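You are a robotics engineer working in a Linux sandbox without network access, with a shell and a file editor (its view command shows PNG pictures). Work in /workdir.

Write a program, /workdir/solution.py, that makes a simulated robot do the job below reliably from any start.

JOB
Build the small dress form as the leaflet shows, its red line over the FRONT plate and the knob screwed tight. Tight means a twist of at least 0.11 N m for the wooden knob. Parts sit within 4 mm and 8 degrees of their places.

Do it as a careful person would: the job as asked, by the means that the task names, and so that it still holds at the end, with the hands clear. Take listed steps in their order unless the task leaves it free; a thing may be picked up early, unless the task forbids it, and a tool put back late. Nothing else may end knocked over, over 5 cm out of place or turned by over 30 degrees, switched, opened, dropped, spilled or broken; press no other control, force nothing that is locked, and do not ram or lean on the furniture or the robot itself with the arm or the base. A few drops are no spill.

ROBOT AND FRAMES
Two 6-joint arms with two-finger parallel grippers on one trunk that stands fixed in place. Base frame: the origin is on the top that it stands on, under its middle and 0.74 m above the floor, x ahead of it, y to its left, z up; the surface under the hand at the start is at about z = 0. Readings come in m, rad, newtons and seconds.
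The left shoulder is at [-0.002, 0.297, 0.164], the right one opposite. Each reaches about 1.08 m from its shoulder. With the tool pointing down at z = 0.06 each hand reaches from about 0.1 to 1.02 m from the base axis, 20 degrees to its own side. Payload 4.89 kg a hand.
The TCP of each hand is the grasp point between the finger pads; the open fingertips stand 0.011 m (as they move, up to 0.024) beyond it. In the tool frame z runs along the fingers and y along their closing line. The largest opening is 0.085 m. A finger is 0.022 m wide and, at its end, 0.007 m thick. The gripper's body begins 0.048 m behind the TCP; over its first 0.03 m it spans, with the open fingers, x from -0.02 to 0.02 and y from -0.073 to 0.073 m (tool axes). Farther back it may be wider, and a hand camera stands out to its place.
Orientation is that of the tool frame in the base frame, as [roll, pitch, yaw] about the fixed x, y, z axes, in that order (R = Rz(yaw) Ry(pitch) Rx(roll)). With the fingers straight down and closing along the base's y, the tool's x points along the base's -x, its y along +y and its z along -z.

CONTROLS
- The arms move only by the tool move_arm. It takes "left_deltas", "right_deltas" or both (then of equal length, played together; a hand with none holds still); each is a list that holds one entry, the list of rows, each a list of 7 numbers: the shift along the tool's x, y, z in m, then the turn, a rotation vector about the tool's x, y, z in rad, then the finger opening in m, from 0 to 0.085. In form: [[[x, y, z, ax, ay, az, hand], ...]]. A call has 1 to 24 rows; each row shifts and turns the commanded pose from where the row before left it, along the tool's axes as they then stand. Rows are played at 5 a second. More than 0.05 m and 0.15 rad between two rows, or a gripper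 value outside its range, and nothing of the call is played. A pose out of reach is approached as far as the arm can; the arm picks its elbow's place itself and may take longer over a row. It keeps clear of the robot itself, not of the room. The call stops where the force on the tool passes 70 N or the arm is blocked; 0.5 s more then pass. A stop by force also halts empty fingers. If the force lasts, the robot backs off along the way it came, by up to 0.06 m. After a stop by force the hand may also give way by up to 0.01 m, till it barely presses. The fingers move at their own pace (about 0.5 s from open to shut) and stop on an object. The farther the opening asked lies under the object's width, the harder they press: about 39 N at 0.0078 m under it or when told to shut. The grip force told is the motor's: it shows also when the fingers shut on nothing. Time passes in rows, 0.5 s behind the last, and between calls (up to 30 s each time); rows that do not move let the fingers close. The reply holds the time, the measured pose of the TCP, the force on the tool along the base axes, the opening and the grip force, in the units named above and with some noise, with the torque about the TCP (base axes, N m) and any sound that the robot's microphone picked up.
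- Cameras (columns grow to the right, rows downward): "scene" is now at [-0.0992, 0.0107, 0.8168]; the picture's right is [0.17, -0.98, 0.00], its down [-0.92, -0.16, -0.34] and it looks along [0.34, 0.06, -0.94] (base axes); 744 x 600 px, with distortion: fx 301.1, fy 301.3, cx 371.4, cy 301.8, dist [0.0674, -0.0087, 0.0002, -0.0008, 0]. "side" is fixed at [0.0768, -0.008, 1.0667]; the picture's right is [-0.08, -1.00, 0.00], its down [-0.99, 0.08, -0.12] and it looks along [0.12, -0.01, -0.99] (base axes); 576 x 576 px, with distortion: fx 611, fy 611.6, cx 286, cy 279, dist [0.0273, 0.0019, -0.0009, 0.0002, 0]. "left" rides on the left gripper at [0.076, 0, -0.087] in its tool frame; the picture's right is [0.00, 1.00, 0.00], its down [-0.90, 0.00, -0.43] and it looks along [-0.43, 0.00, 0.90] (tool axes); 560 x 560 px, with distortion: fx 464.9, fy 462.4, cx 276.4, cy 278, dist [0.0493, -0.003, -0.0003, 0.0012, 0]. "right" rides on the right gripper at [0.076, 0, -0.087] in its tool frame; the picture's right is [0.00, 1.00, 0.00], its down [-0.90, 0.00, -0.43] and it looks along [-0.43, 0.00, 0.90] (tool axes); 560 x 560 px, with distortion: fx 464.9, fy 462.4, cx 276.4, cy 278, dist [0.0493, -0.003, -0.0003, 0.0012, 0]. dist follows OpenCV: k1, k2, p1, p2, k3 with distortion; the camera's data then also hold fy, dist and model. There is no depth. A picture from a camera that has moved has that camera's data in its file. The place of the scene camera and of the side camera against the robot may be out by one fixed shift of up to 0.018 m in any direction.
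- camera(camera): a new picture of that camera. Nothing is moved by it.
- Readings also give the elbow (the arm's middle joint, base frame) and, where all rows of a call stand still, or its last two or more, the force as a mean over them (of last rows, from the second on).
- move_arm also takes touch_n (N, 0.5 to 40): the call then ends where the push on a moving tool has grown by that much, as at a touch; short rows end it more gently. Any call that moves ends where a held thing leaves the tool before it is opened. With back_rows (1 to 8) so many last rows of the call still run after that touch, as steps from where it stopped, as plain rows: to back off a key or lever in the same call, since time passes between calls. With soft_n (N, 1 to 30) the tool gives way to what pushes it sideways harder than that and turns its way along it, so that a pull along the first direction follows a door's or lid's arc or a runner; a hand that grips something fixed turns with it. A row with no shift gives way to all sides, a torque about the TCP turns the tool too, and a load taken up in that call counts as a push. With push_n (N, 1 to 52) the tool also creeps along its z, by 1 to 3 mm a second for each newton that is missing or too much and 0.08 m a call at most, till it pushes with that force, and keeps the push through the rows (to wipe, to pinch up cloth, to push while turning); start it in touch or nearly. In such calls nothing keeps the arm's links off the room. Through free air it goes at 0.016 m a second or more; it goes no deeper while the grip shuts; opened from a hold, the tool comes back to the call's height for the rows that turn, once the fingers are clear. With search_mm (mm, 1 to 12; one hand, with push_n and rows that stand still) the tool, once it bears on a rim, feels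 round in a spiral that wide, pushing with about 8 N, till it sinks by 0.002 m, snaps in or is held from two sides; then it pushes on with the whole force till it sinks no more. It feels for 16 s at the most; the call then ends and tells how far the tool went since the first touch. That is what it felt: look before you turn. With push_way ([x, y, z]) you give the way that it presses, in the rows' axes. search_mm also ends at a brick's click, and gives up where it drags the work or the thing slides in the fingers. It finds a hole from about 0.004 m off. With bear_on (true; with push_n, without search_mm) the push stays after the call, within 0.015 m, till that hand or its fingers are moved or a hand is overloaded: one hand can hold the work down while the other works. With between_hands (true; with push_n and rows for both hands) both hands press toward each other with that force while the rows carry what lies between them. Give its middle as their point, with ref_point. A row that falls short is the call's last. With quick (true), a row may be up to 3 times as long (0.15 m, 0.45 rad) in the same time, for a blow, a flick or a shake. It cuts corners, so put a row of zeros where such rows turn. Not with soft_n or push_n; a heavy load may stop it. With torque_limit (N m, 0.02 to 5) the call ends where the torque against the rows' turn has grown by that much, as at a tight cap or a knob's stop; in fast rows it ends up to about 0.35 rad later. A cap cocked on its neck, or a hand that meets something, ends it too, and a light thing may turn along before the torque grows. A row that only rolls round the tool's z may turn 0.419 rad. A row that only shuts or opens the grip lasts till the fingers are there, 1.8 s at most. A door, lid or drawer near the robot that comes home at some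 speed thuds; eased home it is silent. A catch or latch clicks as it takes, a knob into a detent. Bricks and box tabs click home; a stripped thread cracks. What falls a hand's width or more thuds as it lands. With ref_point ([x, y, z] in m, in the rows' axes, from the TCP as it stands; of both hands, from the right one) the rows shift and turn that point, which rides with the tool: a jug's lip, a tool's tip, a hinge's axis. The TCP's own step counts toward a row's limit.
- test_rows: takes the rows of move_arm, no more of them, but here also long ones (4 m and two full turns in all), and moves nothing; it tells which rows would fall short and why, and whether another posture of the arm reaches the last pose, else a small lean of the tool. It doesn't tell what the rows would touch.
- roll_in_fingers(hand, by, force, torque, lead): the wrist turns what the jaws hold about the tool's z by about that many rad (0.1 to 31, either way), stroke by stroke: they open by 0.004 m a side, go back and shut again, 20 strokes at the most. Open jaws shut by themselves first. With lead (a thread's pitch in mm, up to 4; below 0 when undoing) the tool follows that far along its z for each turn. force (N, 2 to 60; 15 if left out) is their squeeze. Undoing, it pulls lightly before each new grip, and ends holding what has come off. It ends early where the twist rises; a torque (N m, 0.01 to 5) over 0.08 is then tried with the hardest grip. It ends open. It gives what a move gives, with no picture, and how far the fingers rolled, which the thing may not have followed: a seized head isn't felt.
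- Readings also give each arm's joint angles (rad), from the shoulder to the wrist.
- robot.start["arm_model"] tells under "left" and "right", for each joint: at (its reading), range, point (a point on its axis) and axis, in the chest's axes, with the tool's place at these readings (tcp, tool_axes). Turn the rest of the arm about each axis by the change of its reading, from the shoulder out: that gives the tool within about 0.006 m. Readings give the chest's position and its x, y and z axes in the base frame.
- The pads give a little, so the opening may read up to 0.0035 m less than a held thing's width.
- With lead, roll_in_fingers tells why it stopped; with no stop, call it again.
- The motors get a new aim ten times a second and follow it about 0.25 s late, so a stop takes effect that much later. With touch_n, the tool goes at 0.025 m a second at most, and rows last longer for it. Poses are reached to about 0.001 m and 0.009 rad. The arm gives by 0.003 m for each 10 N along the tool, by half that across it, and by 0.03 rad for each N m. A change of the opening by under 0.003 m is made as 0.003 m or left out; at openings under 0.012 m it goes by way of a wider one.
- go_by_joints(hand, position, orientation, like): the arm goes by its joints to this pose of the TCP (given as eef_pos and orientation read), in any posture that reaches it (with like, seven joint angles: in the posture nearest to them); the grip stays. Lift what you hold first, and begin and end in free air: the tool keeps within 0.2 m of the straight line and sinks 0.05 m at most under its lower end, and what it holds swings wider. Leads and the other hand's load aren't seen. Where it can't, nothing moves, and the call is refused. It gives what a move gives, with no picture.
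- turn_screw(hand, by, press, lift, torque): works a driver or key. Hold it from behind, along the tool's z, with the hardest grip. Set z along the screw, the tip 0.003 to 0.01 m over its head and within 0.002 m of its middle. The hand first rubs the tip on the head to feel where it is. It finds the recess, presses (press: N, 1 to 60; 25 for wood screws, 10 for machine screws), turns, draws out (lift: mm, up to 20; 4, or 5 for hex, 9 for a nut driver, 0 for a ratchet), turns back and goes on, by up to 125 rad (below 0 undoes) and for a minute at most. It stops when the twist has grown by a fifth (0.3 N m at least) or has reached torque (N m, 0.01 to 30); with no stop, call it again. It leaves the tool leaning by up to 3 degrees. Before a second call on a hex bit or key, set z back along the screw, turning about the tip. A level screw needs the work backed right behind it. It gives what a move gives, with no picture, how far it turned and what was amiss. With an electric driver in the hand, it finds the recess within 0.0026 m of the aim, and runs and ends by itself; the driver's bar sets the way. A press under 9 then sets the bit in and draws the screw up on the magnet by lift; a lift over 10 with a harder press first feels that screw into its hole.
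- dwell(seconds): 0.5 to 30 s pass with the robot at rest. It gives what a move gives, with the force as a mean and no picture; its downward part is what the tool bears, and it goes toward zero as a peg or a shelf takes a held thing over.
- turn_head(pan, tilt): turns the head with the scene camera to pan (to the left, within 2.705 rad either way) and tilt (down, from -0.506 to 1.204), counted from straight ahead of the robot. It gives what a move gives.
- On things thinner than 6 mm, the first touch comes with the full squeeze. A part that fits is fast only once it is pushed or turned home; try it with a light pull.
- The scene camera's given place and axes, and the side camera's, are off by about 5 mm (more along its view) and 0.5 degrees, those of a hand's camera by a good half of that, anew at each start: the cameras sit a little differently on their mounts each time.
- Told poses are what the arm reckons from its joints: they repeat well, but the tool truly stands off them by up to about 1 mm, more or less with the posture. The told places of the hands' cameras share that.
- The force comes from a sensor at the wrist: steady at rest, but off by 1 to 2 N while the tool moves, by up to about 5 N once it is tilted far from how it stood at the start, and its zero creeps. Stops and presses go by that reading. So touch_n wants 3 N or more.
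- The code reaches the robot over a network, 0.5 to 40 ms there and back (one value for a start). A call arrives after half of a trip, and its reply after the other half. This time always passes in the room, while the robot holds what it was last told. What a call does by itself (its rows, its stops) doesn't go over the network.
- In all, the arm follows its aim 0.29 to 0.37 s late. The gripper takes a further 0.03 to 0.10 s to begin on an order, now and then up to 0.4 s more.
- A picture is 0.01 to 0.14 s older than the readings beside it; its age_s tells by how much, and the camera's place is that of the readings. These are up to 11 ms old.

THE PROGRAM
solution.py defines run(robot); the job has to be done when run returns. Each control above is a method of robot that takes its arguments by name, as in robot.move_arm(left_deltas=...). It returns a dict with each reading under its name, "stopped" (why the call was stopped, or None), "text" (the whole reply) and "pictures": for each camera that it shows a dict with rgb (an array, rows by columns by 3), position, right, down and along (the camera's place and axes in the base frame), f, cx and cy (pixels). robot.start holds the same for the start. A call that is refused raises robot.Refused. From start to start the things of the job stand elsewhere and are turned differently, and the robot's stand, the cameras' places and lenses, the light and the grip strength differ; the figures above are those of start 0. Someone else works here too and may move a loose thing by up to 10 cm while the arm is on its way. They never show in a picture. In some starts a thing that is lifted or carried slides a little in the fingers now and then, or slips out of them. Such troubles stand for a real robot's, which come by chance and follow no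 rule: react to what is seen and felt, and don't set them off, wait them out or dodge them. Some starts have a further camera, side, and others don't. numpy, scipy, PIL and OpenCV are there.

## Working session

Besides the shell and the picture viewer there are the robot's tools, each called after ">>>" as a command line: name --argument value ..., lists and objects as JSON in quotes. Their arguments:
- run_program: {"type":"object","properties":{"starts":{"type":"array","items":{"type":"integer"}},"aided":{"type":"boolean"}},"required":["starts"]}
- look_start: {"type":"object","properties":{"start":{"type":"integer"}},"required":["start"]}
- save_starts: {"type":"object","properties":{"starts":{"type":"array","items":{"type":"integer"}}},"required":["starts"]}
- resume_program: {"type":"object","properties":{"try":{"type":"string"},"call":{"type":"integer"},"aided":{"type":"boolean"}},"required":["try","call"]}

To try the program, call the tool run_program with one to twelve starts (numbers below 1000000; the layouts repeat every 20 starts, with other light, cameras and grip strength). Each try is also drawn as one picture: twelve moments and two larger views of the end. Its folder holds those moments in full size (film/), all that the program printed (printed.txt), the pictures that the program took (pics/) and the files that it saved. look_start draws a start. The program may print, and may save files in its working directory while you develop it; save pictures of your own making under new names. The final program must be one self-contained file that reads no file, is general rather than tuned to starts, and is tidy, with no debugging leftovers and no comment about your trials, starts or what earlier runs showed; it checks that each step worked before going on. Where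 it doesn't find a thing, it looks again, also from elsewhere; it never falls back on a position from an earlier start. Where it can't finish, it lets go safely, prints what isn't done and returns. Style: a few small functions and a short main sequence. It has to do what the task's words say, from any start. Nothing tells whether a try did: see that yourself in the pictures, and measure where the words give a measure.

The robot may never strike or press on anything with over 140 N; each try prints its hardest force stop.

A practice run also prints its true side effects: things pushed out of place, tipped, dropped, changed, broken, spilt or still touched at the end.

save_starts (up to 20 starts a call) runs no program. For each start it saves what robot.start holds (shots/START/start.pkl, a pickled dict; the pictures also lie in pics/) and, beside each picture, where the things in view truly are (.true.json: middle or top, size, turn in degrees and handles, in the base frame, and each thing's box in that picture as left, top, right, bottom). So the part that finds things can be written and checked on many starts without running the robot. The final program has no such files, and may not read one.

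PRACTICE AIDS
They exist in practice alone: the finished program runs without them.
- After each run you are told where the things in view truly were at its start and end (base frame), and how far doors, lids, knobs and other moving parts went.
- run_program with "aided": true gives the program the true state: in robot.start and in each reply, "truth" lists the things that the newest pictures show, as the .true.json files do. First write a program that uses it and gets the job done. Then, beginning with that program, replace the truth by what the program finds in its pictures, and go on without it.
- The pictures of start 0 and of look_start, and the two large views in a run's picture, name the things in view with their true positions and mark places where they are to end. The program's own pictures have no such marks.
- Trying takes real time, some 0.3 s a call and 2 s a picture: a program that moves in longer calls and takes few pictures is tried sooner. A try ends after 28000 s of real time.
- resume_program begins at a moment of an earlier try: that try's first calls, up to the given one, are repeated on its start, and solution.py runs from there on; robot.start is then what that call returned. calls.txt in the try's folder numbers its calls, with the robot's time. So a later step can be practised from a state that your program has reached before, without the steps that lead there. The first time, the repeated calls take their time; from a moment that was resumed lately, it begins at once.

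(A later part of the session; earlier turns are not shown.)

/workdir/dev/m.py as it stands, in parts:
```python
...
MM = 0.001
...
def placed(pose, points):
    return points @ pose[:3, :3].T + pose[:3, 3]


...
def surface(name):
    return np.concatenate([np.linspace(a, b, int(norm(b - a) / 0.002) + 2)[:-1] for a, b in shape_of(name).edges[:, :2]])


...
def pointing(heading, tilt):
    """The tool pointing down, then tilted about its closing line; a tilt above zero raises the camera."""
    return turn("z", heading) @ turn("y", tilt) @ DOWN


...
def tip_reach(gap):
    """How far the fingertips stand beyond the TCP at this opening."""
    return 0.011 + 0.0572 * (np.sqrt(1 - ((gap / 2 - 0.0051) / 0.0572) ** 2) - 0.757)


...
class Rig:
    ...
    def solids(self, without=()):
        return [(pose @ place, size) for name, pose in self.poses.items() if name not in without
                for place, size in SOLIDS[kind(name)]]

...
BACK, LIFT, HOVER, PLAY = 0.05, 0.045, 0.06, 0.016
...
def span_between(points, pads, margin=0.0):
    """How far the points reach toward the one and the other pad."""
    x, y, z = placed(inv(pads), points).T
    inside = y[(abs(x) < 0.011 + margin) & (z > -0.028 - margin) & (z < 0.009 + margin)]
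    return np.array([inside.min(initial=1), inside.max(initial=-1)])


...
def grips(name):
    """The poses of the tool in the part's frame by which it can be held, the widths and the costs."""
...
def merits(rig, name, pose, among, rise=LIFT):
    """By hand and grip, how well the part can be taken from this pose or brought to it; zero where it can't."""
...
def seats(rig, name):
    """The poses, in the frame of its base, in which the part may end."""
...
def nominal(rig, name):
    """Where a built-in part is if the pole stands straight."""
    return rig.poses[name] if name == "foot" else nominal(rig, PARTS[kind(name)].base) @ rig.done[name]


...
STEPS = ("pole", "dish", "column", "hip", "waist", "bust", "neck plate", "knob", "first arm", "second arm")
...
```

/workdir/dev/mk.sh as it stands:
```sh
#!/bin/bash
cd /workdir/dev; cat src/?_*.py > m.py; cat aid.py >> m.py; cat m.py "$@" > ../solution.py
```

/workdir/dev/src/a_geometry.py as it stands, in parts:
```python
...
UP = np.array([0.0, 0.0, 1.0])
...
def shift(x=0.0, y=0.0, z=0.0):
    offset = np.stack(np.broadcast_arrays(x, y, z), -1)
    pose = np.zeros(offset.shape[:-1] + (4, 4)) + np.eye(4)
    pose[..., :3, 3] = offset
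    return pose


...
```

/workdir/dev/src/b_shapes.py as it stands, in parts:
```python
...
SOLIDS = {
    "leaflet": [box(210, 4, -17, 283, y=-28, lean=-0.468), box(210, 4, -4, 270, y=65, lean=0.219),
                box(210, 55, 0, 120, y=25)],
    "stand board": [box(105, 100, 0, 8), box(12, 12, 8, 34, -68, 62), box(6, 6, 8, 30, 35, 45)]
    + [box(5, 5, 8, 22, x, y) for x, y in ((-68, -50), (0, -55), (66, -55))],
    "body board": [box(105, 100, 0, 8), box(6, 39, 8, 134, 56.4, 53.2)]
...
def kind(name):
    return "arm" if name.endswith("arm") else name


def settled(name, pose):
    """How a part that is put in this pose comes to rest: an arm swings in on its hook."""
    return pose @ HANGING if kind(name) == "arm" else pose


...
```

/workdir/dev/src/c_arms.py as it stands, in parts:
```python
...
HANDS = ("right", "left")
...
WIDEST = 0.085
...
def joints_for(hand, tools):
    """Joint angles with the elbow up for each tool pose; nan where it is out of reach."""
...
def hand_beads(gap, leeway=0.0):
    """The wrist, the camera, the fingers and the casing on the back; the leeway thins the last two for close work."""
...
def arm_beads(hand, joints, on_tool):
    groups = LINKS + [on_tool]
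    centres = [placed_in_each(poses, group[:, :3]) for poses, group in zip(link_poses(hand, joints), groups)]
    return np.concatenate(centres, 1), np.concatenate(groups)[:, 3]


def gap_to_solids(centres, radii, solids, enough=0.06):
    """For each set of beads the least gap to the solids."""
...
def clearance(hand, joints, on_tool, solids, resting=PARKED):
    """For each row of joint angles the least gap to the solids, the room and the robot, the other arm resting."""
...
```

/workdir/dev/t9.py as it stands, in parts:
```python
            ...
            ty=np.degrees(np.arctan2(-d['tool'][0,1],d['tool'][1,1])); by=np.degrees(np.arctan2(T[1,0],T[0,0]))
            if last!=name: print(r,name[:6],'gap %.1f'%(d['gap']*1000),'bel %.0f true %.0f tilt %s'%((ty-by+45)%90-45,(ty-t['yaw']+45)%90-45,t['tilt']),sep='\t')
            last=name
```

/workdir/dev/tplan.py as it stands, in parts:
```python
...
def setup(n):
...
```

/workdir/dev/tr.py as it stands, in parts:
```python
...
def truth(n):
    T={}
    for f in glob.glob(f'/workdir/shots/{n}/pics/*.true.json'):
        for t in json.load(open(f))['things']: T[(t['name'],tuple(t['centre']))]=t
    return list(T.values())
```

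```bash
cd /workdir/dev; cat src/g_find.py src/h_job.py; for f in aid.py aid_survey.py guard.py rv.py res.py tplan.py sub.py mont.py; do echo "#### $f"; cat $f; done
```

```text
# ---------------------------------------------------------------------------------------------- finding the things

SEEN = 0.55                 # the least support of a thing that is really there
ON_TABLE = np.array([4 * MM, 4 * MM, 0.5 * MM, 0.004, 0.004, 0.04])
LOOSE = np.array([4 * MM, 4 * MM, 4 * MM, 0.15, 0.15, 0.15])
SPINNING = np.array([0.5 * MM, 0.5 * MM, 0.5 * MM, 0.005, 0.005, 0.25])
IN_HAND = np.array([2.5 * MM, 1 * MM, 2.5 * MM, 0.01, 0.06, 0.015])
WOBBLE = np.array([1.5 * MM, 1.5 * MM, 0.6 * MM, 0.015, 0.015, 0.025])
SEATED = np.array([3 * MM, 3 * MM, 3 * MM, 0.02, 0.02, 0.04])
OVERVIEW = [np.array([0.25, y, 0]) for y in (-0.25, 0, 0.25)]
SPOTS = [np.array([x, y, 0]) for x in (0.08, 0.26, 0.44, 0.6) for y in np.arange(-0.45, 0.46, 0.18)]


def relocate(rig, views, name, slack):
    """Corrects the known pose of a thing from the views; tells whether it is there."""
    pose, score = locate(views, name, rig.poses[name], slack, shift(*middle(name, rig.poses[name])))
    log("relocate", name, to_twist(inv(rig.poses[name]) @ pose) * 1000, score)
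    if score > SEEN:
        rig.poses[name] = pose
    return score > SEEN


def best_of(views, name, poses, slack):
    """The one of these rough poses that fits best, corrected, and its score."""
    fits = [fit(views, name, pose, slack, shift(*middle(name, pose)), reaches=(14, 9, 6, 4, 2.5, 2))[0] for pose in poses]
    scores = [support(views, name, pose) + 0.15 * red_line(views, name, pose) for pose in fits]
    return fits[np.argmax(scores)], max(scores)


def inspect(rig, name):
    """Looks closely at a part that is known only roughly; tells whether it is there."""
    views = rig.look_at(middle(name, rig.poses[name]), 0.18, 3, (28, 14, 42, -25), through=[name])
    centre = shift(*middle(name, np.eye(4)))
    turned_over = [rig.poses[name] @ centre @ turn("z", spin) @ turn("x", flip) @ inv(centre)
                   for spin in (0, PI) for flip in (0, PI)]
    fits = [locate(views, name, pose, LOOSE, shift(*middle(name, pose)))[0] for pose in turned_over]
    fits = [locate(views, name, pose, SPINNING, pose)[0] for pose in fits]
    rig.poses[name], score = best_of(views, name, fits, LOOSE)
    log("inspect", name, to_twist(rig.poses[name]) * 1000, score)
    return score > SEEN + 0.05


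def is_vacant(rig, name, pose):
    part = part_beads(name, pose)
    return gap_to_solids(part[None, :, :3], 0 * part[:, 3], rig.solids(without=[name]) + MAST)[0] > -0.002


def hunt(rig, name):
    """Searches the table for a lost part, from where it was last known outward."""
    last = middle(name, rig.lost[name]) * [1, 1, 0]
    rests = [lying(name, tilt, roll) for tilt in range(0, 360, 30) for roll in (0, 90)]
    for spot in [last] + sorted(SPOTS, key=lambda other: norm(other - last)):
        try:
            views = rig.look_at(spot + 0.03 * UP, 0.3, 2, (14, 0, -15, 28), through=rig.poses)
        except Mishap:
            continue
        poses = [pose for pose in search(views, name, spot + 0.004 * UP, 0.11, rests, 40) if is_vacant(rig, name, pose)]
        pose, score = best_of(views, name, poses[:16], LOOSE) if poses else (None, 0)
        log("hunt", name, spot, len(poses), score, pose if pose is None else to_twist(pose) * 1000)
        if score > SEEN - 0.1:
            rig.poses[name] = pose
            if inspect(rig, name):
                del rig.lost[name]
                return
            del rig.poses[name]
    raise Mishap("it is nowhere to be seen")


def is_there(rig, name):
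    """Looks at a thing where it is thought to be, and if need be again from other sides."""
    point = middle(name, rig.poses[name])
    return (relocate(rig, rig.look_at(point, 0.18, through=[name]), name, ON_TABLE)
            or relocate(rig, rig.look_at(point, 0.2, 2, (28, 14, 42), through=[name]), name, ON_TABLE))


def find(rig, name):
    if name in rig.poses and not is_there(rig, name):
        rig.lost[name] = rig.poses.pop(name)
    if name in rig.lost:
        hunt(rig, name)


def calibrate(rig, hand):
    """Finds how the hand's camera sits on its mount, from views of the foot from several sides."""
    foot = rig.poses["foot"]
    views = rig.look_at(placed(foot, 0.03 * UP), 0.16, 4, (28, 0, 14, -15, 40), [hand], ["foot"])
    rig.poses["foot"], rig.corrections[hand] = fit(views, "foot", foot, ON_TABLE * [1, 1, 0, 0, 0, 1], foot,
                                                   reaches=(20, 14, 10, 7, 5, 3, 2),
                                                   camera_slack=[3 * MM] * 3 + [0.006] * 3)
    log("calibrate", hand, len(views), to_twist(rig.corrections[hand]) * 1000, to_twist(rig.poses["foot"]) * 1000)


def clear_the_view(rig):
    """Raises both hands over everything on the table and parks them."""
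    rig.unseen = UNSEEN
    for rig.hand in HANDS:
        rig.slide(shift(z=max(0.295 - rig.tool[2, 3], 0)) @ rig.tool)
    in_the_way = {hand: clearance(hand, joint_line(rig.joints[hand], PARKED[hand]), hand_beads(WIDEST), [], rig.joints)
                  for hand in HANDS}
    for rig.hand in sorted(HANDS, key=lambda hand: -in_the_way[hand].min()):
        rig.park()


def nominal(rig, name):
    """Where a built-in part is if the pole stands straight."""
    return rig.poses[name] if name == "foot" else nominal(rig, PARTS[kind(name)].base) @ rig.done[name]


def locate_base(rig, views, name):
    """Corrects the pose of what a part goes onto, and of all that is built with it."""
    slack = ON_TABLE / 2 if name == "foot" else WOBBLE
    pose, score = locate(views, name, nominal(rig, name), slack, rig.poses["foot"] @ shift(z=0.025))
    log("base", name, to_twist(inv(nominal(rig, name)) @ pose) * 1000, score)
    if score < SEEN:
        raise Mishap(f"the {name} is not where it was")
    change = pose @ inv(rig.poses[name])
    for other in {name, *rig.done}:
        rig.poses[other] = change @ rig.poses[other]


def locate_in_hand(rig, view, name):
    pose, score = locate([view], name, rig.tool @ rig.held[name], IN_HAND, rig.tool @ shift(z=0.012))
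    if score < SEEN + 0.15:
        pose, score = locate([view], name, pose, 3 * IN_HAND, rig.tool @ shift(z=0.012))
    if kind(name) == "arm":
        pose, score = locate([view], name, pose, SPINNING / 2, pose)
    log("in hand", name, to_twist(inv(rig.tool @ rig.held[name]) @ pose) * 1000, score)
    if score > SEEN - 0.1:
        rig.held[name] = inv(rig.tool) @ pose
        view.screens[name] = placed(pose, shape_of(name).faces)


def is_seated(rig, name, seat):
    """Looks from two sides whether the part sits in this seat, and notes where it is."""
    pose = settled(name, nominal(rig, PARTS[kind(name)].base) @ seat)
    rig.poses[name] = pose
    rig.lost.pop(name, None)
    views = rig.look_at(middle(name, pose), 0.18, 2, (42, 28, 55), through=[name, "pole"])
    if not relocate(rig, views, name, SEATED):
        return False
    miss = to_twist(inv(pose) @ rig.poses[name])
    log("seated", name, miss * 1000, red_line(views, name, rig.poses[name]))
    return norm(miss[:2]) < 0.01 and abs(miss[2]) < 0.003 and norm(miss[3:5]) < 0.1


# ---------------------------------------------------------------------------------------------------------- the job

STEPS = ("pole", "dish", "column", "hip", "waist", "bust", "neck plate", "knob", "first arm", "second arm")
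NUDGES = [(0, 0), (0, 0), (1.2, 0), (-1.2, 0), (0, 1.2), (0, -1.2), (2.5, 0), (-2.5, 0)]
TWISTS = np.radians([0, 5, -5, 10, -10, 15, -15])
TIGHT = 0.15


def withdraw(rig):
    """Opens the fingers a little and backs away."""
    rig.held.clear()
    rig.set_opening(rig.gap + PLAY)
    rig.feel(rig.tool @ shift(z=-BACK), 0.005, 10)


def take(rig, name, hand, grip):
    in_part, width = (column[grip] for column in grips(kind(name))[:2])
    log("take", name, hand, to_twist(in_part) * 1000, width)
    rig.use(hand)
    rig.set_opening(width + PLAY)
    rig.reach(rig.poses[name] @ in_part @ shift(z=-BACK))
    if not relocate(rig, [rig.snap()], name, ON_TABLE / 2):
        raise Mishap("it is not where it was")
    rig.feel(rig.poses[name] @ in_part, 0.004, 5)
    if (inv(rig.tool) @ rig.poses[name] @ in_part)[2, 3] > 0.004:
        rig.feel(rig.tool @ shift(z=-BACK), 0.005, 10)
        raise Mishap("the fingers met something")
    unloaded = rig.reading("force")[2]
    rig.set_opening(width - 0.012)
    log("gap", rig.gap, rig.reading("grasp_force"), rig.reading("force"))
    if abs(rig.gap - width) > 0.005:
        withdraw(rig)
        raise Mishap("the fingers missed it")
    gripped, pose = rig.tool, rig.poses.pop(name)
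    rig.held[name] = inv(gripped) @ pose
    if kind(name) == "arm" and pose[2, 2] > 0.99:
        rig.slide(pose @ inv(HANGING) @ inv(rig.held[name]))
    if rig.feel(shift(z=LIFT) @ rig.tool, 0.004, 15) or unloaded - rig.reading("force")[2] > 4:
        rig.feel(gripped, 0.002, 15)
        rig.poses[name] = pose
        withdraw(rig)
        raise Mishap("it did not come free")
    log("lifted", rig.gap, unloaded - rig.reading("force")[2])


def set_down(rig, name, place):
    rig.reach(shift(z=LIFT) @ place @ inv(rig.held[name]))
    locate_in_hand(rig, rig.snap(), name)
    rig.feel(shift(z=0.008) @ place @ inv(rig.held[name]), 0.004)
    touched = rig.feel(shift(z=-0.008) @ place @ inv(rig.held[name]), force=5)
    log("set down", touched, to_twist(inv(place) @ rig.tool @ rig.held[name]) * 1000)
    rig.poses[name] = shift(z=place[2, 3] - (rig.tool @ rig.held[name])[2, 3]) @ rig.tool @ rig.held[name]
    withdraw(rig)


def tool_over(rig, name, seat, height, x=0.0, y=0.0, twist=0.0):
    """The pose of the tool that holds the part so high over its seat, nudged and twisted."""
    base = rig.poses[PARTS[kind(name)].base]
    return base @ seat @ shift(x * MM, y * MM, height) @ turn("z", twist) @ inv(rig.held[name])


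def height_over(rig, name, seat):
    return (inv(rig.poses[PARTS[kind(name)].base] @ seat) @ rig.tool @ rig.held[name])[2, 3]


def aim(rig, name, seat):
    """Brings the part over its seat, looking at both on the way, first from where the one can't hide the other."""
    part = PARTS[kind(name)]
    above = tool_over(rig, name, seat, part.depth * MM + HOVER)
    level = unit(np.cross(UP, above[:3, 1]))
    aside = shift(*np.array([0.06 * level, 0.05 * above[:3, 1], -0.05 * above[:3, 1], 0 * level]).T) @ above
    rig.reach(aside[np.argmax(rig.has_room(aside) + 0.5 * np.eye(4)[3])])
    views = [rig.snap()]
    locate_in_hand(rig, views[0], name)
    locate_base(rig, views, part.base)
    rig.reach(tool_over(rig, name, seat, part.depth * MM + 0.035))
    rig.feel(tool_over(rig, name, seat, part.depth * MM + 0.012), 0.005)
    views.append(rig.snap())
    locate_in_hand(rig, views[1], name)
    locate_base(rig, views, part.base)


def start_onto(rig, name, seat, nudge):
    """Feels whether the part goes onto its base; where it only catches part of the way, tries small twists."""
    depth = PARTS[kind(name)].depth * MM
    for twist in TWISTS:
        rig.feel(tool_over(rig, name, seat, min(height_over(rig, name, seat), depth) + 0.004, *nudge, twist), 0.003)
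        touched = rig.feel(tool_over(rig, name, seat, max(depth - 0.018, 0.003), *nudge, twist))
        height = height_over(rig, name, seat)
        log("try", nudge, twist, touched, height * 1000, rig.reading("force"))
        if not touched or height < (depth - 0.0015 if name == "knob" else 0.004):
            rig.held[name] = rig.held[name] @ turn("z", -twist)
            return True
        if height > depth - 0.004:
            break
    rig.feel(tool_over(rig, name, seat, depth + 0.012, *nudge, twist), 0.003, 15)
    return False


def screw_tight(rig):
    rig.held.clear()
    for _ in range(5):
        rig.now = rig.robot.roll_in_fingers(hand=rig.hand, by=20, force=30, torque=TIGHT, lead=1.25)
        log("rolled", rig.now.get("fingers rolled"), rig.now["stopped"], rig.tool[:3, 3] * 1000)
        if "torque asked for" in str(rig.now["stopped"]):
            return True
    return False


def put_on(rig, name, seat):
    """Puts the held part into its seat and lets go; tells whether it felt right."""
    for k, nudge in enumerate(NUDGES):
        if k % 3 < 2:
            aim(rig, name, seat)
        if start_onto(rig, name, seat, nudge):
            break
    else:
        raise Mishap("it would not go on")
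    if name == "knob":
        is_fast = screw_tight(rig)
    else:
        rig.feel(tool_over(rig, name, seat, 0.004), 0.004, 12)
        is_fast = rig.feel(tool_over(rig, name, seat, -0.006))
        log("seat", is_fast, height_over(rig, name, seat) * 1000, rig.reading("force"))
    rig.poses[name] = settled(name, rig.poses[PARTS[kind(name)].base] @ seat)
    withdraw(rig)
    return is_fast or name != "knob"


def put_aside(rig, name):
    """Lays the held part on a free place of the table."""
    rests = [np.eye(4)] * 24 * (name in STANDING) + [lying(name, 90, roll) for roll in range(0, 360, 15)]
    for place in free_places(rig, name, rests):
        tool = place @ inv(rig.held[name])
        if room_for(rig, rig.hand, name, tool[None], [rig.gap], LIFT)[0]:
            return set_down(rig, name, place)
    raise Mishap("there is no room to put it down")


def build_in(rig, name):
    """Brings one part into its place, by as many tries as it takes, within reason."""
    failures, trouble = 0, "it does not sit in its place"
    for _ in range(10):
        try:
            if rig.held:
                put_aside(rig, name)
            find(rig, name)
            hand, grip, end, is_seat = plan(rig, name, whim=min(failures, 1))
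            take(rig, name, hand, grip)
            if not is_seat:
                set_down(rig, name, end)
            elif put_on(rig, name, end) and is_seated(rig, name, end):
                rig.done[name] = shift(*end[:3, 3]) if name == "pole" else end
                rig.poses[name] = settled(name, nominal(rig, name))
                return
        except Mishap as mishap:
            failures, trouble = failures + 1, mishap
            log("MISHAP", mishap)
            if name in rig.lost:
                withdraw(rig)
    raise Mishap(trouble)


def run(robot):
    rig = Rig(robot)
    clear_the_view(rig)
    survey(rig)
    for name in STEPS:
        log("=====", name, rig.now["time"])
        build_in(rig, name)
    rig.park()
#### aid.py

# ---- dev hooks
import pickle,time
np.set_printoptions(precision=3,suppress=True,linewidth=220)
LOG=open('log.txt','a') if __name__!='m' else None
def log(*a):
    f=lambda x: ('%.3f'%x if isinstance(x,(float,np.floating)) else np.array2string(x,precision=1 if abs(x).max()>4 else 3) if isinstance(x,np.ndarray) and x.ndim and x.size else x)
    print(*map(f,a),flush=True,file=LOG)
NAMES={'iron foot':'foot','square pole':'pole','pin dish':'dish','wooden column':'column','hip piece':'hip','waist piece':'waist','bust piece':'bust','neck plate':'neck plate','wooden knob':'knob','dress form leaflet':'leaflet','body parts board':'body board','stand parts board':'stand board','arm':'first arm'}
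def true_poses(things):
    out={}
    for t in things['things'] if isinstance(things,dict) else things:
        if t['name'] not in NAMES: continue
        n=NAMES[t['name']]; n='second arm' if n in out else n
        T=shift(*t['centre'])@turn('z',np.radians(t['yaw']))
        if kind(n)=='arm': T=T@turn('y',np.radians(t['tilt']))@shift(.0033,0,.061)
        else: T=T@turn('x',-np.radians(t['tilt']))@shift(0,{'hip':-.0023,'bust':.0034}.get(n,0),-t['size'][2]/2)
        out[n]=T
    return out
_snap=Rig.snap; COUNT=[0]
def snap(self):
    cam=self.robot.camera; box={}
    class Spy:
        def camera(s,**k): box['r']=cam(**k); return box['r']
    robot,self.robot=self.robot,Spy(); v=_snap(self); self.robot=robot; COUNT[0]+=1
    pic={k:x for k,x in v.picture.items() if k!='rgb'}; pic['png']=cv2.imencode('.png',v.picture['rgb'])[1]
    pickle.dump(dict(picture=pic,pose=v.pose,tool=self.tool,gap=self.reading('finger_gap'),hand=self.hand,poses=dict(self.poses),held=dict(self.held),done=list(self.done),truth=box['r'].get('truth'),corr=dict(self.corrections),time=self.now['time']),open('v%03d.pkl'%COUNT[0],'wb'))
    log('snap',COUNT[0],self.now['time']); return v
Rig.snap=snap
_play=Rig.play
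def play(self,poses,**o):
    r=_play(self,poses,**o)
    for k in self.now:
        if 'sound' in k or 'heard' in k: log('SOUND',k,self.now[k])
    return r
Rig.play=play
#### aid_survey.py
def survey(rig):
    views=[v for spot in OVERVIEW for v in rig.look_at(spot,0.52)]
    rig.park(); P=true_poses(rig.robot.camera(camera='scene')['truth']); rig.unseen=[]
    if 'stand board' not in P: P['stand board']=P['dish']@shift(-.0347,-.0451,-.014)
    if 'body board' not in P: P['body board']=P['hip']@shift(.052,.0525,-.008)
    rig.poses={k:P[k] for k in('foot','leaflet','stand board','body board')}
    for b in PEGS: rig.poses.update({k:P[b]@T for k,T in on_pegs(b).items()})
    for hand in sorted(HANDS,key=lambda h:h!=rig.hand): calibrate(rig,hand)
#### guard.py
_run=run
def run(robot):
    import traceback
    try: _run(robot); log('ALL DONE'); print('ALL DONE')
    except Mishap as e:
        log(traceback.format_exc()); r=robot.camera(camera='scene'); print('MISHAP',e)
#### rv.py
# rv.py RUN out cols size n[:name,name][@zoomname] ... : overlays of believed poses on saved views
import sys,glob,pickle
from m import *
from mont import *
def rundir(run):
    r,_,s=str(run).partition('.'); return glob.glob(f'../runs/{int(r):03d}_start{s or "*"}')[0]
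def load(run,n):
    d=pickle.load(open(rundir(run)+'/v%03d.pkl'%int(n),'rb'))
    pic=d['picture']; pic['rgb']=cv2.imdecode(pic['png'],1)
    things={**d['poses'],**{k:d['tool']@v for k,v in d['held'].items()}}
    scr={k:placed(T,SHAPES[kind(k)].faces) for k,T in things.items()}; scr['fingers']=placed(d['tool'],finger_faces(d['gap']))
    d['things']=things; d['view']=View(pic,d['pose'],scr); return d
def draw(v,things,size=560,centre=None,span=None,gamma=.75,step=3.0):
    if centre is None: c=np.array([280,280.]); w=560
    else: c=v.project(centre); w=v.picture['f']*span/((centre-v.pose[:3,3])@v.pose[:3,2])
    k=size/w; M=np.array([[k,0,size/2-k*c[0]],[0,k,size/2-k*c[1]]])
    im=cv2.warpAffine(v.picture['rgb'],M,(size,size),flags=cv2.INTER_CUBIC); im=(255*(im/255.)**gamma).astype(np.uint8)
    for name,T in things.items():
        p,_=outline(v,name,T,max(step*2/k,1))
        for u in v.project(placed(T,p))@M[:,:2].T+M[:,2]: cv2.circle(im,tuple(map(int,np.round(u))),1,(0,255,255),-1) if size>700 else cv2.circle(im,tuple(map(int,np.round(u))),0,(0,255,255),-1)
    return Image.fromarray(im)
if __name__=='__main__':
    run,cols,size=sys.argv[1],int(sys.argv[2]),int(sys.argv[3]); ims=[]
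    for a in sys.argv[4:]:
        a,_,z=a.partition('@'); n,_,names=a.partition(':'); d=load(run,n); th=d['things']
        sel=th if names=='*' else {k:T for k,T in th.items() if any(k.startswith(x) for x in names.split(',') if x)}
        c=s=None
        if z:
            z=z.split(','); k=[k for k in th if k.startswith(z[0])][0]; c=placed(th[k],np.array(list(map(float,z[2:5])) if len(z)>2 else [0,0,0.])*MM); s=float(z[1])*MM
        ims.append(draw(d['view'],sel,size,c,s))
    mont(ims,'../pics/a.png',cols)
#### res.py
# res.py RUN N : prints a snippet that restores the rig as at view N
import sys,glob,pickle,numpy as np
r,_,s=sys.argv[1].partition('.')
d=pickle.load(open(glob.glob(f'../runs/{int(r):03d}_start{s or "*"}')[0]+'/v%03d.pkl'%int(sys.argv[2]),'rb'))
L=lambda D:'{'+','.join('%r:np.array(%r)'%(k,np.round(v,7).tolist()) for k,v in D.items())+'}'
print(f'''
def restore(robot):
    rig=Rig(robot); rig.hand={d['hand']!r}; rig.poses={L(d['poses'])}; rig.held={L(d['held'])}; rig.corrections={L(d['corr'])}; rig.done={d['done']!r}
    if not rig.held: rig.openings[rig.hand]={min(float(d['gap']),.085)}
    for n in rig.held: rig.openings[rig.hand]=max(PARTS[kind(n)].width*MM-0.012,0)
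    COUNT[0]={int(sys.argv[2])}
    return rig
''')
#### tplan.py
import sys,time,pickle
from m import *
import m
from tr import truth
m.log=lambda *a:None
def setup(n):
    class R: start=pickle.load(open(f'../shots/{n}/start.pkl','rb'))
    rig=Rig(R); P=true_poses(truth(n))
    P['stand board']=P['dish']@shift(-.0347,-.0451,-.014)
    if 'body board' not in P: P['body board']=P['hip']@shift(.052,.0525,-.008)
    rig.poses={k:P[k] for k in('foot','leaflet','stand board','body board')}
    for b in PEGS: rig.poses.update({k:P[b]@T for k,T in on_pegs(b).items()})
    if n%20==0: rig.poses['bust']=P['bust']
    return rig
def solve(rig,name,out):
    try:
      for k in range(4):
        hand,g,seat,final=plan(rig,name,0); rig.hand=hand; G=grips(kind(name)); grip=G[0][g]; T=rig.poses[name]@grip
        out.append('%s %s%d/%d%s'%(name[:4],hand[0],np.degrees(np.arctan2(-T[0,1],T[1,1]))%360,round(np.degrees(np.arctan2(grip[2,0],-grip[2,2]))),'*' if G[2][g]>=20 else ''))
        if final: return seat
        rig.poses[name]=seat; out[-1]+=' >%.2f,%.2f%s'%(*seat[:2,3],'L' if seat[2,2]<.5 else '')
    except Mishap: pass
    out.append(name[:5]+' XXXX'); return seats(rig,name)[0]
if __name__=='__main__':
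  for n in map(int,sys.argv[1:]):
    rig=setup(n); out=[]; t=time.time()
    for name in STEPS:
        seat=solve(rig,name,out); rig.done[name]=shift(*seat[:3,3]) if name=='pole' else seat; rig.poses[name]=settled(name,nominal(rig,name))
    print(n,'|'.join(out),'%.0fs'%(time.time()-t),flush=True)
#### sub.py
def sub(p,*pairs):
    s=open(p).read()
    for a,b in pairs:
        assert s.count(a)==1,(p,a,s.count(a)); s=s.replace(a,b)
    open(p,'w').write(s)
#### mont.py
import sys
from PIL import Image
def mont(files,out,cols=3,size=None):
    ims=[Image.open(f).convert('RGB') if isinstance(f,str) else f for f in files]
    w=size or max(i.width for i in ims); h=size or max(i.height for i in ims)
    W=Image.new('RGB',(cols*w,-(-len(ims)//cols)*h))
    for j,im in enumerate(ims):
        if size: im=im.resize((size,int(size*im.height/im.width)),Image.LANCZOS)
        W.paste(im,((j%cols)*w,(j//cols)*h))
    W.save(out)
if __name__=='__main__':
    mont(sys.argv[4:],sys.argv[1],int(sys.argv[2]),int(sys.argv[3]) or None)
```

```bash
cd /workdir/dev; ls ../start0/pics ../shots/20/pics ../runs | head -60; python3 mont.py ../pics/a.png 2 700 ../shots/0/pics/000_scene.png ../shots/20/pics/000_scene.png; python3 -c "
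from tr import truth
for n in (0,20):
  for t in truth(n)['things'] if isinstance(truth(n),dict) else truth(n):
    if 'bust' in t['name'] or 'leaf' in t['name'] or 'body' in t['name']: print(n,t)
"; cat tr.py
```

```text
../runs:
002_start15
003_start15
004_start2
005_start2
006_start2
008_start0
009_start9
010_start9
011_start10
011_start9
012_start1
012_start10
012_start11
012_start12
012_start13
012_start2
012_start3
012_start4
012_start5
012_start6
012_start7
012_start8

../shots/20/pics:
000_left.json
000_left.png
000_left.true.json
000_right.json
000_right.png
000_right.true.json
000_scene.json
000_scene.png
000_scene.true.json
000_side.json
000_side.png
000_side.true.json

../start0/pics:
000_left.json
000_left.png
000_right.json
000_right.png
000_scene.json
000_scene.png
000_side.json
000_side.png
0 {'name': 'bust piece', 'centre': [0.28, -0.086, 0.046], 'size': [0.094, 0.053, 0.076], 'yaw': -86.0, 'tilt': 65, 'foot_top_z': [0.004, 0.087], 'box': [-13, -10, 72, 86]}
0 {'name': 'dress form leaflet', 'centre': [0.394, 0.0, 0.133], 'size': [0.42, 0.193, 0.265], 'yaw': -91.0, 'tilt': 0, 'foot_top_z': [0.0, 0.265], 'box': [-11, 49, 459, 413]}
0 {'name': 'body parts board', 'centre': [0.19, -0.138, 0.067], 'size': [0.21, 0.2, 0.134], 'yaw': -88.0, 'tilt': 0, 'foot_top_z': [0.0, 0.134], 'box': [48, -9, 99, 38]}
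20 {'name': 'bust piece', 'centre': [0.28, -0.086, 0.046], 'size': [0.094, 0.053, 0.076], 'yaw': -86.0, 'tilt': 65, 'foot_top_z': [0.004, 0.087]}
20 {'name': 'dress form leaflet', 'centre': [0.394, 0.0, 0.133], 'size': [0.42, 0.193, 0.265], 'yaw': -91.0, 'tilt': 0, 'foot_top_z': [0.0, 0.265], 'box': [-13, -10, 433, 81]}
20 {'name': 'body parts board', 'centre': [0.19, -0.138, 0.067], 'size': [0.21, 0.2, 0.134], 'yaw': -88.0, 'tilt': 0, 'foot_top_z': [0.0, 0.134]}
import json,numpy as np,pickle,glob
def truth(n):
    T={}
    for f in glob.glob(f'/workdir/shots/{n}/pics/*.true.json'):
        for t in json.load(open(f))['things']: T[(t['name'],tuple(t['centre']))]=t
    return list(T.values())
```

View /workdir/pics/a.png

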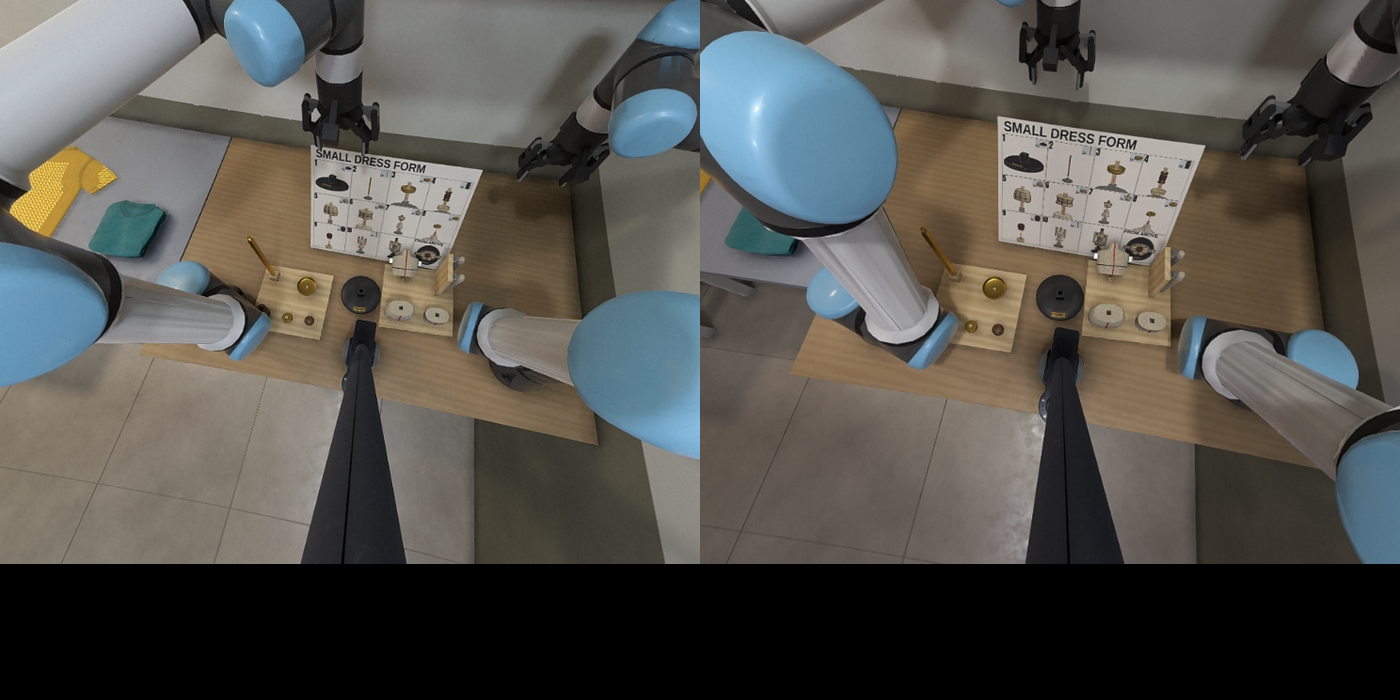

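```bash
cd /workdir/dev; ./mk.sh aid_survey.py guard.py; cat > t10.py <<'E'
from tplan import *
rig=setup(0)
for name in STEPS[:5]:
    seat=seats(rig,name)[0]; rig.done[name]=seat; rig.poses[name]=settled(name,nominal(rig,name))
name='bust'
G,W,C=grips(name); print(len(G),(C<20).sum())
taking=merits(rig,name,rig.poses[name],C>=20)
print(rig.poses[name])
for h in range(2):
  for g in np.nonzero(taking[h])[0]:
    grip=G[g]; T=rig.poses[name]@grip
    print(HANDS[h],g,'head %d tilt %d'%(np.degrees(np.arctan2(-grip[0,1],grip[1,1]))%360,round(np.degrees(np.arctan2(-(grip[:3,0]@UP),-grip[2,2])))),'pos',grip[:3,3]*1000,'toolz',grip[:3,2],'toolx',grip[:3,0],'W',W[g],'C',C[g],'world z',T[:3,2],taking[h,g])
E
OMP_NUM_THREADS=1 python3 t10.py
```

```text
652 40
[[ 0.07   0.422  0.904  0.247]
 [-0.998  0.029  0.063 -0.088]
 [ 0.    -0.906  0.423  0.027]
 [ 0.     0.     0.     1.   ]]
right 512 head 90 tilt 105 pos [-0.    -5.968 12.401] toolz [0.    0.966 0.259] toolx [ 0.     0.259 -0.966] W 0.074 C 21.597447968922083 world z [ 0.641  0.045 -0.766] 0.005072050581804682
right 513 head 90 tilt 105 pos [ -0.    -10.797  11.107] toolz [0.    0.966 0.259] toolx [ 0.     0.259 -0.966] W 0.074 C 26.597447968922083 world z [ 0.641  0.045 -0.766] 0.0038213490063993506
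right 514 head 90 tilt 105 pos [ -0.    -14.982   9.986] toolz [0.    0.966 0.259] toolx [ 0.     0.259 -0.966] W 0.073 C 31.632952796312463 world z [ 0.641  0.045 -0.766] 0.0029135447465524515
right 515 head 90 tilt 90 pos [-0.    -6.178 14.   ] toolz [0. 1. 0.] toolx [ 0.  0. -1.] W 0.074 C 21.198085976691562 world z [ 0.422  0.029 -0.906] 0.007708387740810231
right 516 head 90 tilt 90 pos [ -0.    -11.178  14.   ] toolz [0. 1. 0.] toolx [ 0.  0. -1.] W 0.074 C 26.198085976691562 world z [ 0.422  0.029 -0.906] 0.005806567394859014
right 517 head 90 tilt 90 pos [ -0.    -15.178  14.   ] toolz [0. 1. 0.] toolx [ 0.  0. -1.] W 0.074 C 31.115200382617267 world z [ 0.422  0.029 -0.906] 0.00450507899709043
right 518 head 90 tilt 90 pos [ -0.   -20.51  14.  ] toolz [0. 1. 0.] toolx [ 0.  0. -1.] W 0.073 C 36.95988652535213 world z [ 0.422  0.029 -0.906] 0.003345028530215343
right 519 head 90 tilt 75 pos [-0.    -5.968 15.599] toolz [ 0.     0.966 -0.259] toolx [-0.    -0.259 -0.966] W 0.074 C 21.597447968922083 world z [ 0.173  0.012 -0.985] 0.009395901640134872
right 520 head 90 tilt 75 pos [ -0.    -10.797  16.893] toolz [ 0.     0.966 -0.259] toolx [-0.    -0.259 -0.966] W 0.074 C 26.597447968922083 world z [ 0.173  0.012 -0.985] 0.007522053928723283
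right 521 head 90 tilt 75 pos [ -0.    -14.661  17.928] toolz [ 0.     0.966 -0.259] toolx [-0.    -0.259 -0.966] W 0.074 C 30.597447968922083 world z [ 0.173  0.012 -0.985] 0.006244827215149117
right 522 head 90 tilt 75 pos [ -0.    -19.491  19.223] toolz [ 0.     0.966 -0.259] toolx [-0.    -0.259 -0.966] W 0.074 C 36.768365214939706 world z [ 0.173  0.012 -0.985] 0.0045504530550453315
right 620 head 270 tilt -75 pos [-0.    -5.968 15.599] toolz [ 0.     0.966 -0.259] toolx [0.    0.259 0.966] W 0.074 C 21.597447968922083 world z [ 0.173  0.012 -0.985] 0.00920601528527241
right 621 head 270 tilt -75 pos [ -0.    -10.797  16.893] toolz [ 0.     0.966 -0.259] toolx [0.    0.259 0.966] W 0.074 C 26.597447968922083 world z [ 0.173  0.012 -0.985] 0.007375285548960454
right 622 head 270 tilt -75 pos [ -0.    -14.661  17.928] toolz [ 0.     0.966 -0.259] toolx [0.    0.259 0.966] W 0.074 C 30.597447968922083 world z [ 0.173  0.012 -0.985] 0.006106906172310811
right 623 head 270 tilt -75 pos [ -0.    -19.491  19.223] toolz [ 0.     0.966 -0.259] toolx [0.    0.259 0.966] W 0.074 C 36.768365214939706 world z [ 0.173  0.012 -0.985] 0.004540755442356682
right 624 head 270 tilt -90 pos [-0.    -6.178 14.   ] toolz [ 0.  1. -0.] toolx [0. 0. 1.] W 0.074 C 21.198085976691562 world z [ 0.422  0.029 -0.906] 0.00770838774081019
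right 625 head 270 tilt -90 pos [ -0.    -11.178  14.   ] toolz [ 0.  1. -0.] toolx [0. 0. 1.] W 0.074 C 26.198085976691562 world z [ 0.422  0.029 -0.906] 0.005806567394859056
right 626 head 270 tilt -90 pos [ -0.    -15.178  14.   ] toolz [ 0.  1. -0.] toolx [0. 0. 1.] W 0.074 C 31.115200382617267 world z [ 0.422  0.029 -0.906] 0.0045050789970904155
right 627 head 270 tilt -90 pos [ -0.   -20.51  14.  ] toolz [ 0.  1. -0.] toolx [0. 0. 1.] W 0.073 C 36.95988652535213 world z [ 0.422  0.029 -0.906] 0.0033450285302153533
right 628 head 270 tilt -105 pos [-0.    -5.968 12.401] toolz [0.    0.966 0.259] toolx [-0.    -0.259  0.966] W 0.074 C 21.597447968922083 world z [ 0.641  0.045 -0.766] 0.005072050581804668
right 629 head 270 tilt -105 pos [ -0.    -10.797  11.107] toolz [0.    0.966 0.259] toolx [-0.    -0.259  0.966] W 0.074 C 26.597447968922083 world z [ 0.641  0.045 -0.766] 0.00382134900639936
right 630 head 270 tilt -105 pos [ -0.    -14.982   9.986] toolz [0.    0.966 0.259] toolx [-0.    -0.259  0.966] W 0.073 C 31.632952796312463 world z [ 0.641  0.045 -0.766] 0.002913544746552441
right 631 head 270 tilt -120 pos [-0.    -5.056 11.081] toolz [0.    0.866 0.5  ] toolx [-0.    -0.5    0.866] W 0.075 C 21.854180678213137 world z [ 0.817  0.057 -0.574] 0.004517506383615979
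right 632 head 270 tilt -120 pos [-0.    -9.681  8.411] toolz [0.    0.866 0.5  ] toolx [-0.    -0.5    0.866] W 0.074 C 26.597447968922083 world z [ 0.817  0.057 -0.574] 0.0035374858394232184
right 633 head 270 tilt -120 pos [ -0.    -13.714   6.082] toolz [0.    0.866 0.5  ] toolx [-0.    -0.5    0.866] W 0.072 C 31.57798082315485 world z [ 0.817  0.057 -0.574] 0.0026955458150559586
right 634 head 270 tilt -120 pos [ -0.    -18.85    3.117] toolz [0.    0.866 0.5  ] toolx [-0.    -0.5    0.866] W 0.069 C 38.4620748264913 world z [ 0.817  0.057 -0.574] 0.0017791754510406064
```

```bash
cd /workdir/dev; cat >> t10.py <<'E'
print('-----')
pose=rig.poses[name]; solids=rig.solids(without=[name])
for g in range(len(G)):
    grip=G[g]
    if abs(grip[0,1])>.99 and grip[1,2]>.3 and grip[2,2]<-.3 and C[g]>=20:
        T=pose@grip; out=[]
        for hand in HANDS:
            j=joints_for(hand,np.array([T@shift(z=-BACK),T,shift(z=.045)@T]))
            on=np.r_[hand_beads(min(W[g]+PLAY,WIDEST),.008),hand_beads(W[g],.008)]
            out.append(clearance(hand,j,on,solids)*1000)
        c,r=arm_beads('right',joints_for('right',T),on)
        worst=min(rig.poses,key=lambda n:gap_to_solids(c[:,5:],r[5:],[(rig.poses[n]@p,s) for p,s in SOLIDS[kind(n)]])[0] if n!=name else 1)
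        print(g,'tilt %d'%round(np.degrees(np.arctan2(-(grip[:3,0]@UP),-grip[2,2]))),grip[:3,3]*1000,W[g],'%.1f'%C[g],*np.round(out),worst)
E
OMP_NUM_THREADS=1 python3 t10.py | sed -n '/-----/,$p'
```

```text
-----
523 tilt 60 [ -0.    -21.147  87.209] 0.025 30.4 [22.  4. 24.] [22.  4. 24.] leaflet
524 tilt 45 [ -0.    -14.438  89.438] 0.025 29.5 [-10. -16.  -1.] [-10. -16.  -1.] leaflet
525 tilt 45 [ -0.    -17.267  92.267] 0.025 30.2 [-10. -16.  -1.] [-10. -16.  -1.] leaflet
526 tilt 30 [ -0.    -10.209  92.683] 0.025 25.5 [-43. -44. -40.] [-43. -44. -40.] leaflet
527 tilt 30 [ -0.    -12.209  96.147] 0.025 31.1 [-41. -43. -40.] [-41. -43. -40.] leaflet
615 tilt -30 [ -0.    -10.209  92.683] 0.025 25.5 [-43. -44. -40.] [-43. -44. -40.] leaflet
616 tilt -30 [ -0.    -12.209  96.147] 0.025 31.1 [-41. -43. -40.] [-41. -43. -40.] leaflet
617 tilt -45 [ -0.    -14.438  89.438] 0.025 29.5 [-19. -16. -15.] [-19. -16. -15.] leaflet
618 tilt -45 [ -0.    -17.267  92.267] 0.025 30.2 [-16. -16. -17.] [-16. -16. -17.] leaflet
619 tilt -60 [ -0.    -21.147  87.209] 0.025 30.4 [-25. -13. -24.] [-25. -13. -24.] leaflet
```

```bash
cd /workdir/dev; cat > t11.py <<'E'
from m import *
name='bust'; points=surface(name); tree=cKDTree(points)
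for tilt in (75,60,45):
  for height in (4,8,14,20):
    for short in (0,5,9,14):
        pads=shift(z=height*MM)@pointing(*np.radians([90,tilt]))@shift(z=-short*MM)
        span=span_between(points,pads); width=round(span[1]-span[0],3)
        tool = pads @ shift(0, span.mean(), 0.009 - tip_reach(width))
        taper = np.diff(span_between(points, pads, 0.002) - span_between(points, pads, -0.003))[0]
        hand = hand_beads(min(width + 0.002,.085)); d=tree.query(placed(tool, hand[:, :3]))[0]-hand[:,3]
        print(tilt,height,short,width,'taper %.1f'%(taper*1000),'gap %.1f'%(d.min()*1000),hand[d.argmin()]*1000)
E
OMP_NUM_THREADS=1 python3 t11.py
```

```text
75 4 0 0.071 taper 1.9 gap 1.7 [ 7.   40.    4.51  3.5 ]
75 4 5 0.071 taper 1.9 gap 1.8 [ 7.   40.   11.51  3.5 ]
75 4 9 0.071 taper 1.9 gap 1.6 [ 7.   40.   11.51  3.5 ]
75 4 14 0.071 taper 2.8 gap 2.1 [ 7.   40.   11.51  3.5 ]
75 8 0 0.073 taper 1.7 gap 2.1 [ 7.    41.     3.839  3.5  ]
75 8 5 0.073 taper 1.7 gap 2.1 [ 7.    41.    10.839  3.5  ]
75 8 9 0.073 taper 1.7 gap 1.8 [ 7.    41.    10.839  3.5  ]
75 8 14 0.073 taper 3.2 gap 2.0 [ 9.5   39.5   13.339  1.5  ]
75 14 0 0.074 taper 1.6 gap 1.6 [  7.    -41.5     3.491   3.5  ]
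75 14 5 0.074 taper 1.6 gap 1.6 [  7.    -41.5    10.491   3.5  ]
75 14 9 0.074 taper 1.6 gap 1.3 [  7.    -41.5    10.491   3.5  ]
75 14 14 0.074 taper 2.8 gap 2.0 [ 7.    41.5   10.491  3.5  ]
75 20 0 0.075 taper 19.1 gap 1.1 [ 7.    42.     3.135  3.5  ]
75 20 5 0.075 taper 19.1 gap 1.2 [ 7.    42.    10.135  3.5  ]
75 20 9 0.075 taper 19.1 gap 0.8 [ 7.    42.     3.135  3.5  ]
75 20 14 0.075 taper 20.5 gap 1.4 [ 7.    42.    10.135  3.5  ]
60 4 0 0.072 taper 2.6 gap 2.2 [ 7.    40.5   -2.822  3.5  ]
60 4 5 0.072 taper 2.6 gap 1.8 [ 7.    40.5    4.178  3.5  ]
60 4 9 0.072 taper 2.6 gap 2.0 [ 7.    40.5    4.178  3.5  ]
60 4 14 0.072 taper 2.8 gap 2.0 [ 9.5   39.    13.678  1.5  ]
60 8 0 0.073 taper 1.4 gap 1.5 [ 7.    41.    -3.161  3.5  ]
60 8 5 0.073 taper 1.4 gap 1.5 [ 7.    41.     3.839  3.5  ]
60 8 9 0.073 taper 1.4 gap 1.7 [ 7.    41.     3.839  3.5  ]
60 8 14 0.073 taper 1.8 gap 1.5 [ 7.    41.    10.839  3.5  ]
60 14 0 0.075 taper 20.3 gap 2.0 [  7.    -42.      3.135   3.5  ]
60 14 5 0.075 taper 20.3 gap 1.6 [ 7.    42.     3.135  3.5  ]
60 14 9 0.075 taper 20.3 gap 2.0 [  7.    -42.     10.135   3.5  ]
60 14 14 0.075 taper 21.1 gap 1.9 [  9.5   -40.5    12.635   1.5  ]
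60 20 0 0.094 taper 0.0 gap -1.2 [  7.     46.    -14.021   3.5  ]
60 20 5 0.094 taper 0.0 gap -1.2 [  7.    -46.    -14.021   3.5  ]
60 20 9 0.094 taper 0.0 gap -2.1 [ 7.    46.    -7.021  3.5  ]
60 20 14 0.094 taper 0.0 gap -1.2 [ 7.    46.    -0.021  3.5  ]
45 4 0 0.073 taper 1.8 gap 0.8 [ 11.    -45.5   -29.161   8.   ]
45 4 5 0.073 taper 1.8 gap 1.6 [ 7.    41.    -3.161  3.5  ]
45 4 9 0.073 taper 1.8 gap 1.6 [ 7.    41.     3.839  3.5  ]
45 4 14 0.073 taper 1.8 gap 1.7 [ 7.    41.     3.839  3.5  ]
45 8 0 0.074 taper 20.7 gap 0.8 [ 11.    -46.    -29.509   8.   ]
45 8 5 0.074 taper 20.7 gap 1.8 [  7.    -41.5     3.491   3.5  ]
45 8 9 0.074 taper 20.7 gap 1.5 [  7.    -41.5     3.491   3.5  ]
45 8 14 0.074 taper 20.7 gap 1.6 [  7.    -41.5    10.491   3.5  ]
45 14 0 0.094 taper 0.0 gap -1.8 [ 11.    -50.5   -33.021   8.   ]
45 14 5 0.094 taper 0.0 gap -0.3 [  7.    -46.    -21.021   3.5  ]
45 14 9 0.094 taper 0.0 gap -2.3 [  7.    -46.    -14.021   3.5  ]
45 14 14 0.094 taper 0.0 gap -1.4 [ 7.    46.    -7.021  3.5  ]
45 20 0 0.094 taper 0.0 gap -2.3 [  7.     46.    -21.021   3.5  ]
45 20 5 0.094 taper 0.0 gap -1.2 [  7.     46.    -14.021   3.5  ]
45 20 9 0.094 taper 0.0 gap -2.3 [ 7.    46.    -7.021  3.5  ]
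45 20 14 0.094 taper 0.0 gap -2.3 [ 7.    46.    -7.021  3.5  ]
```

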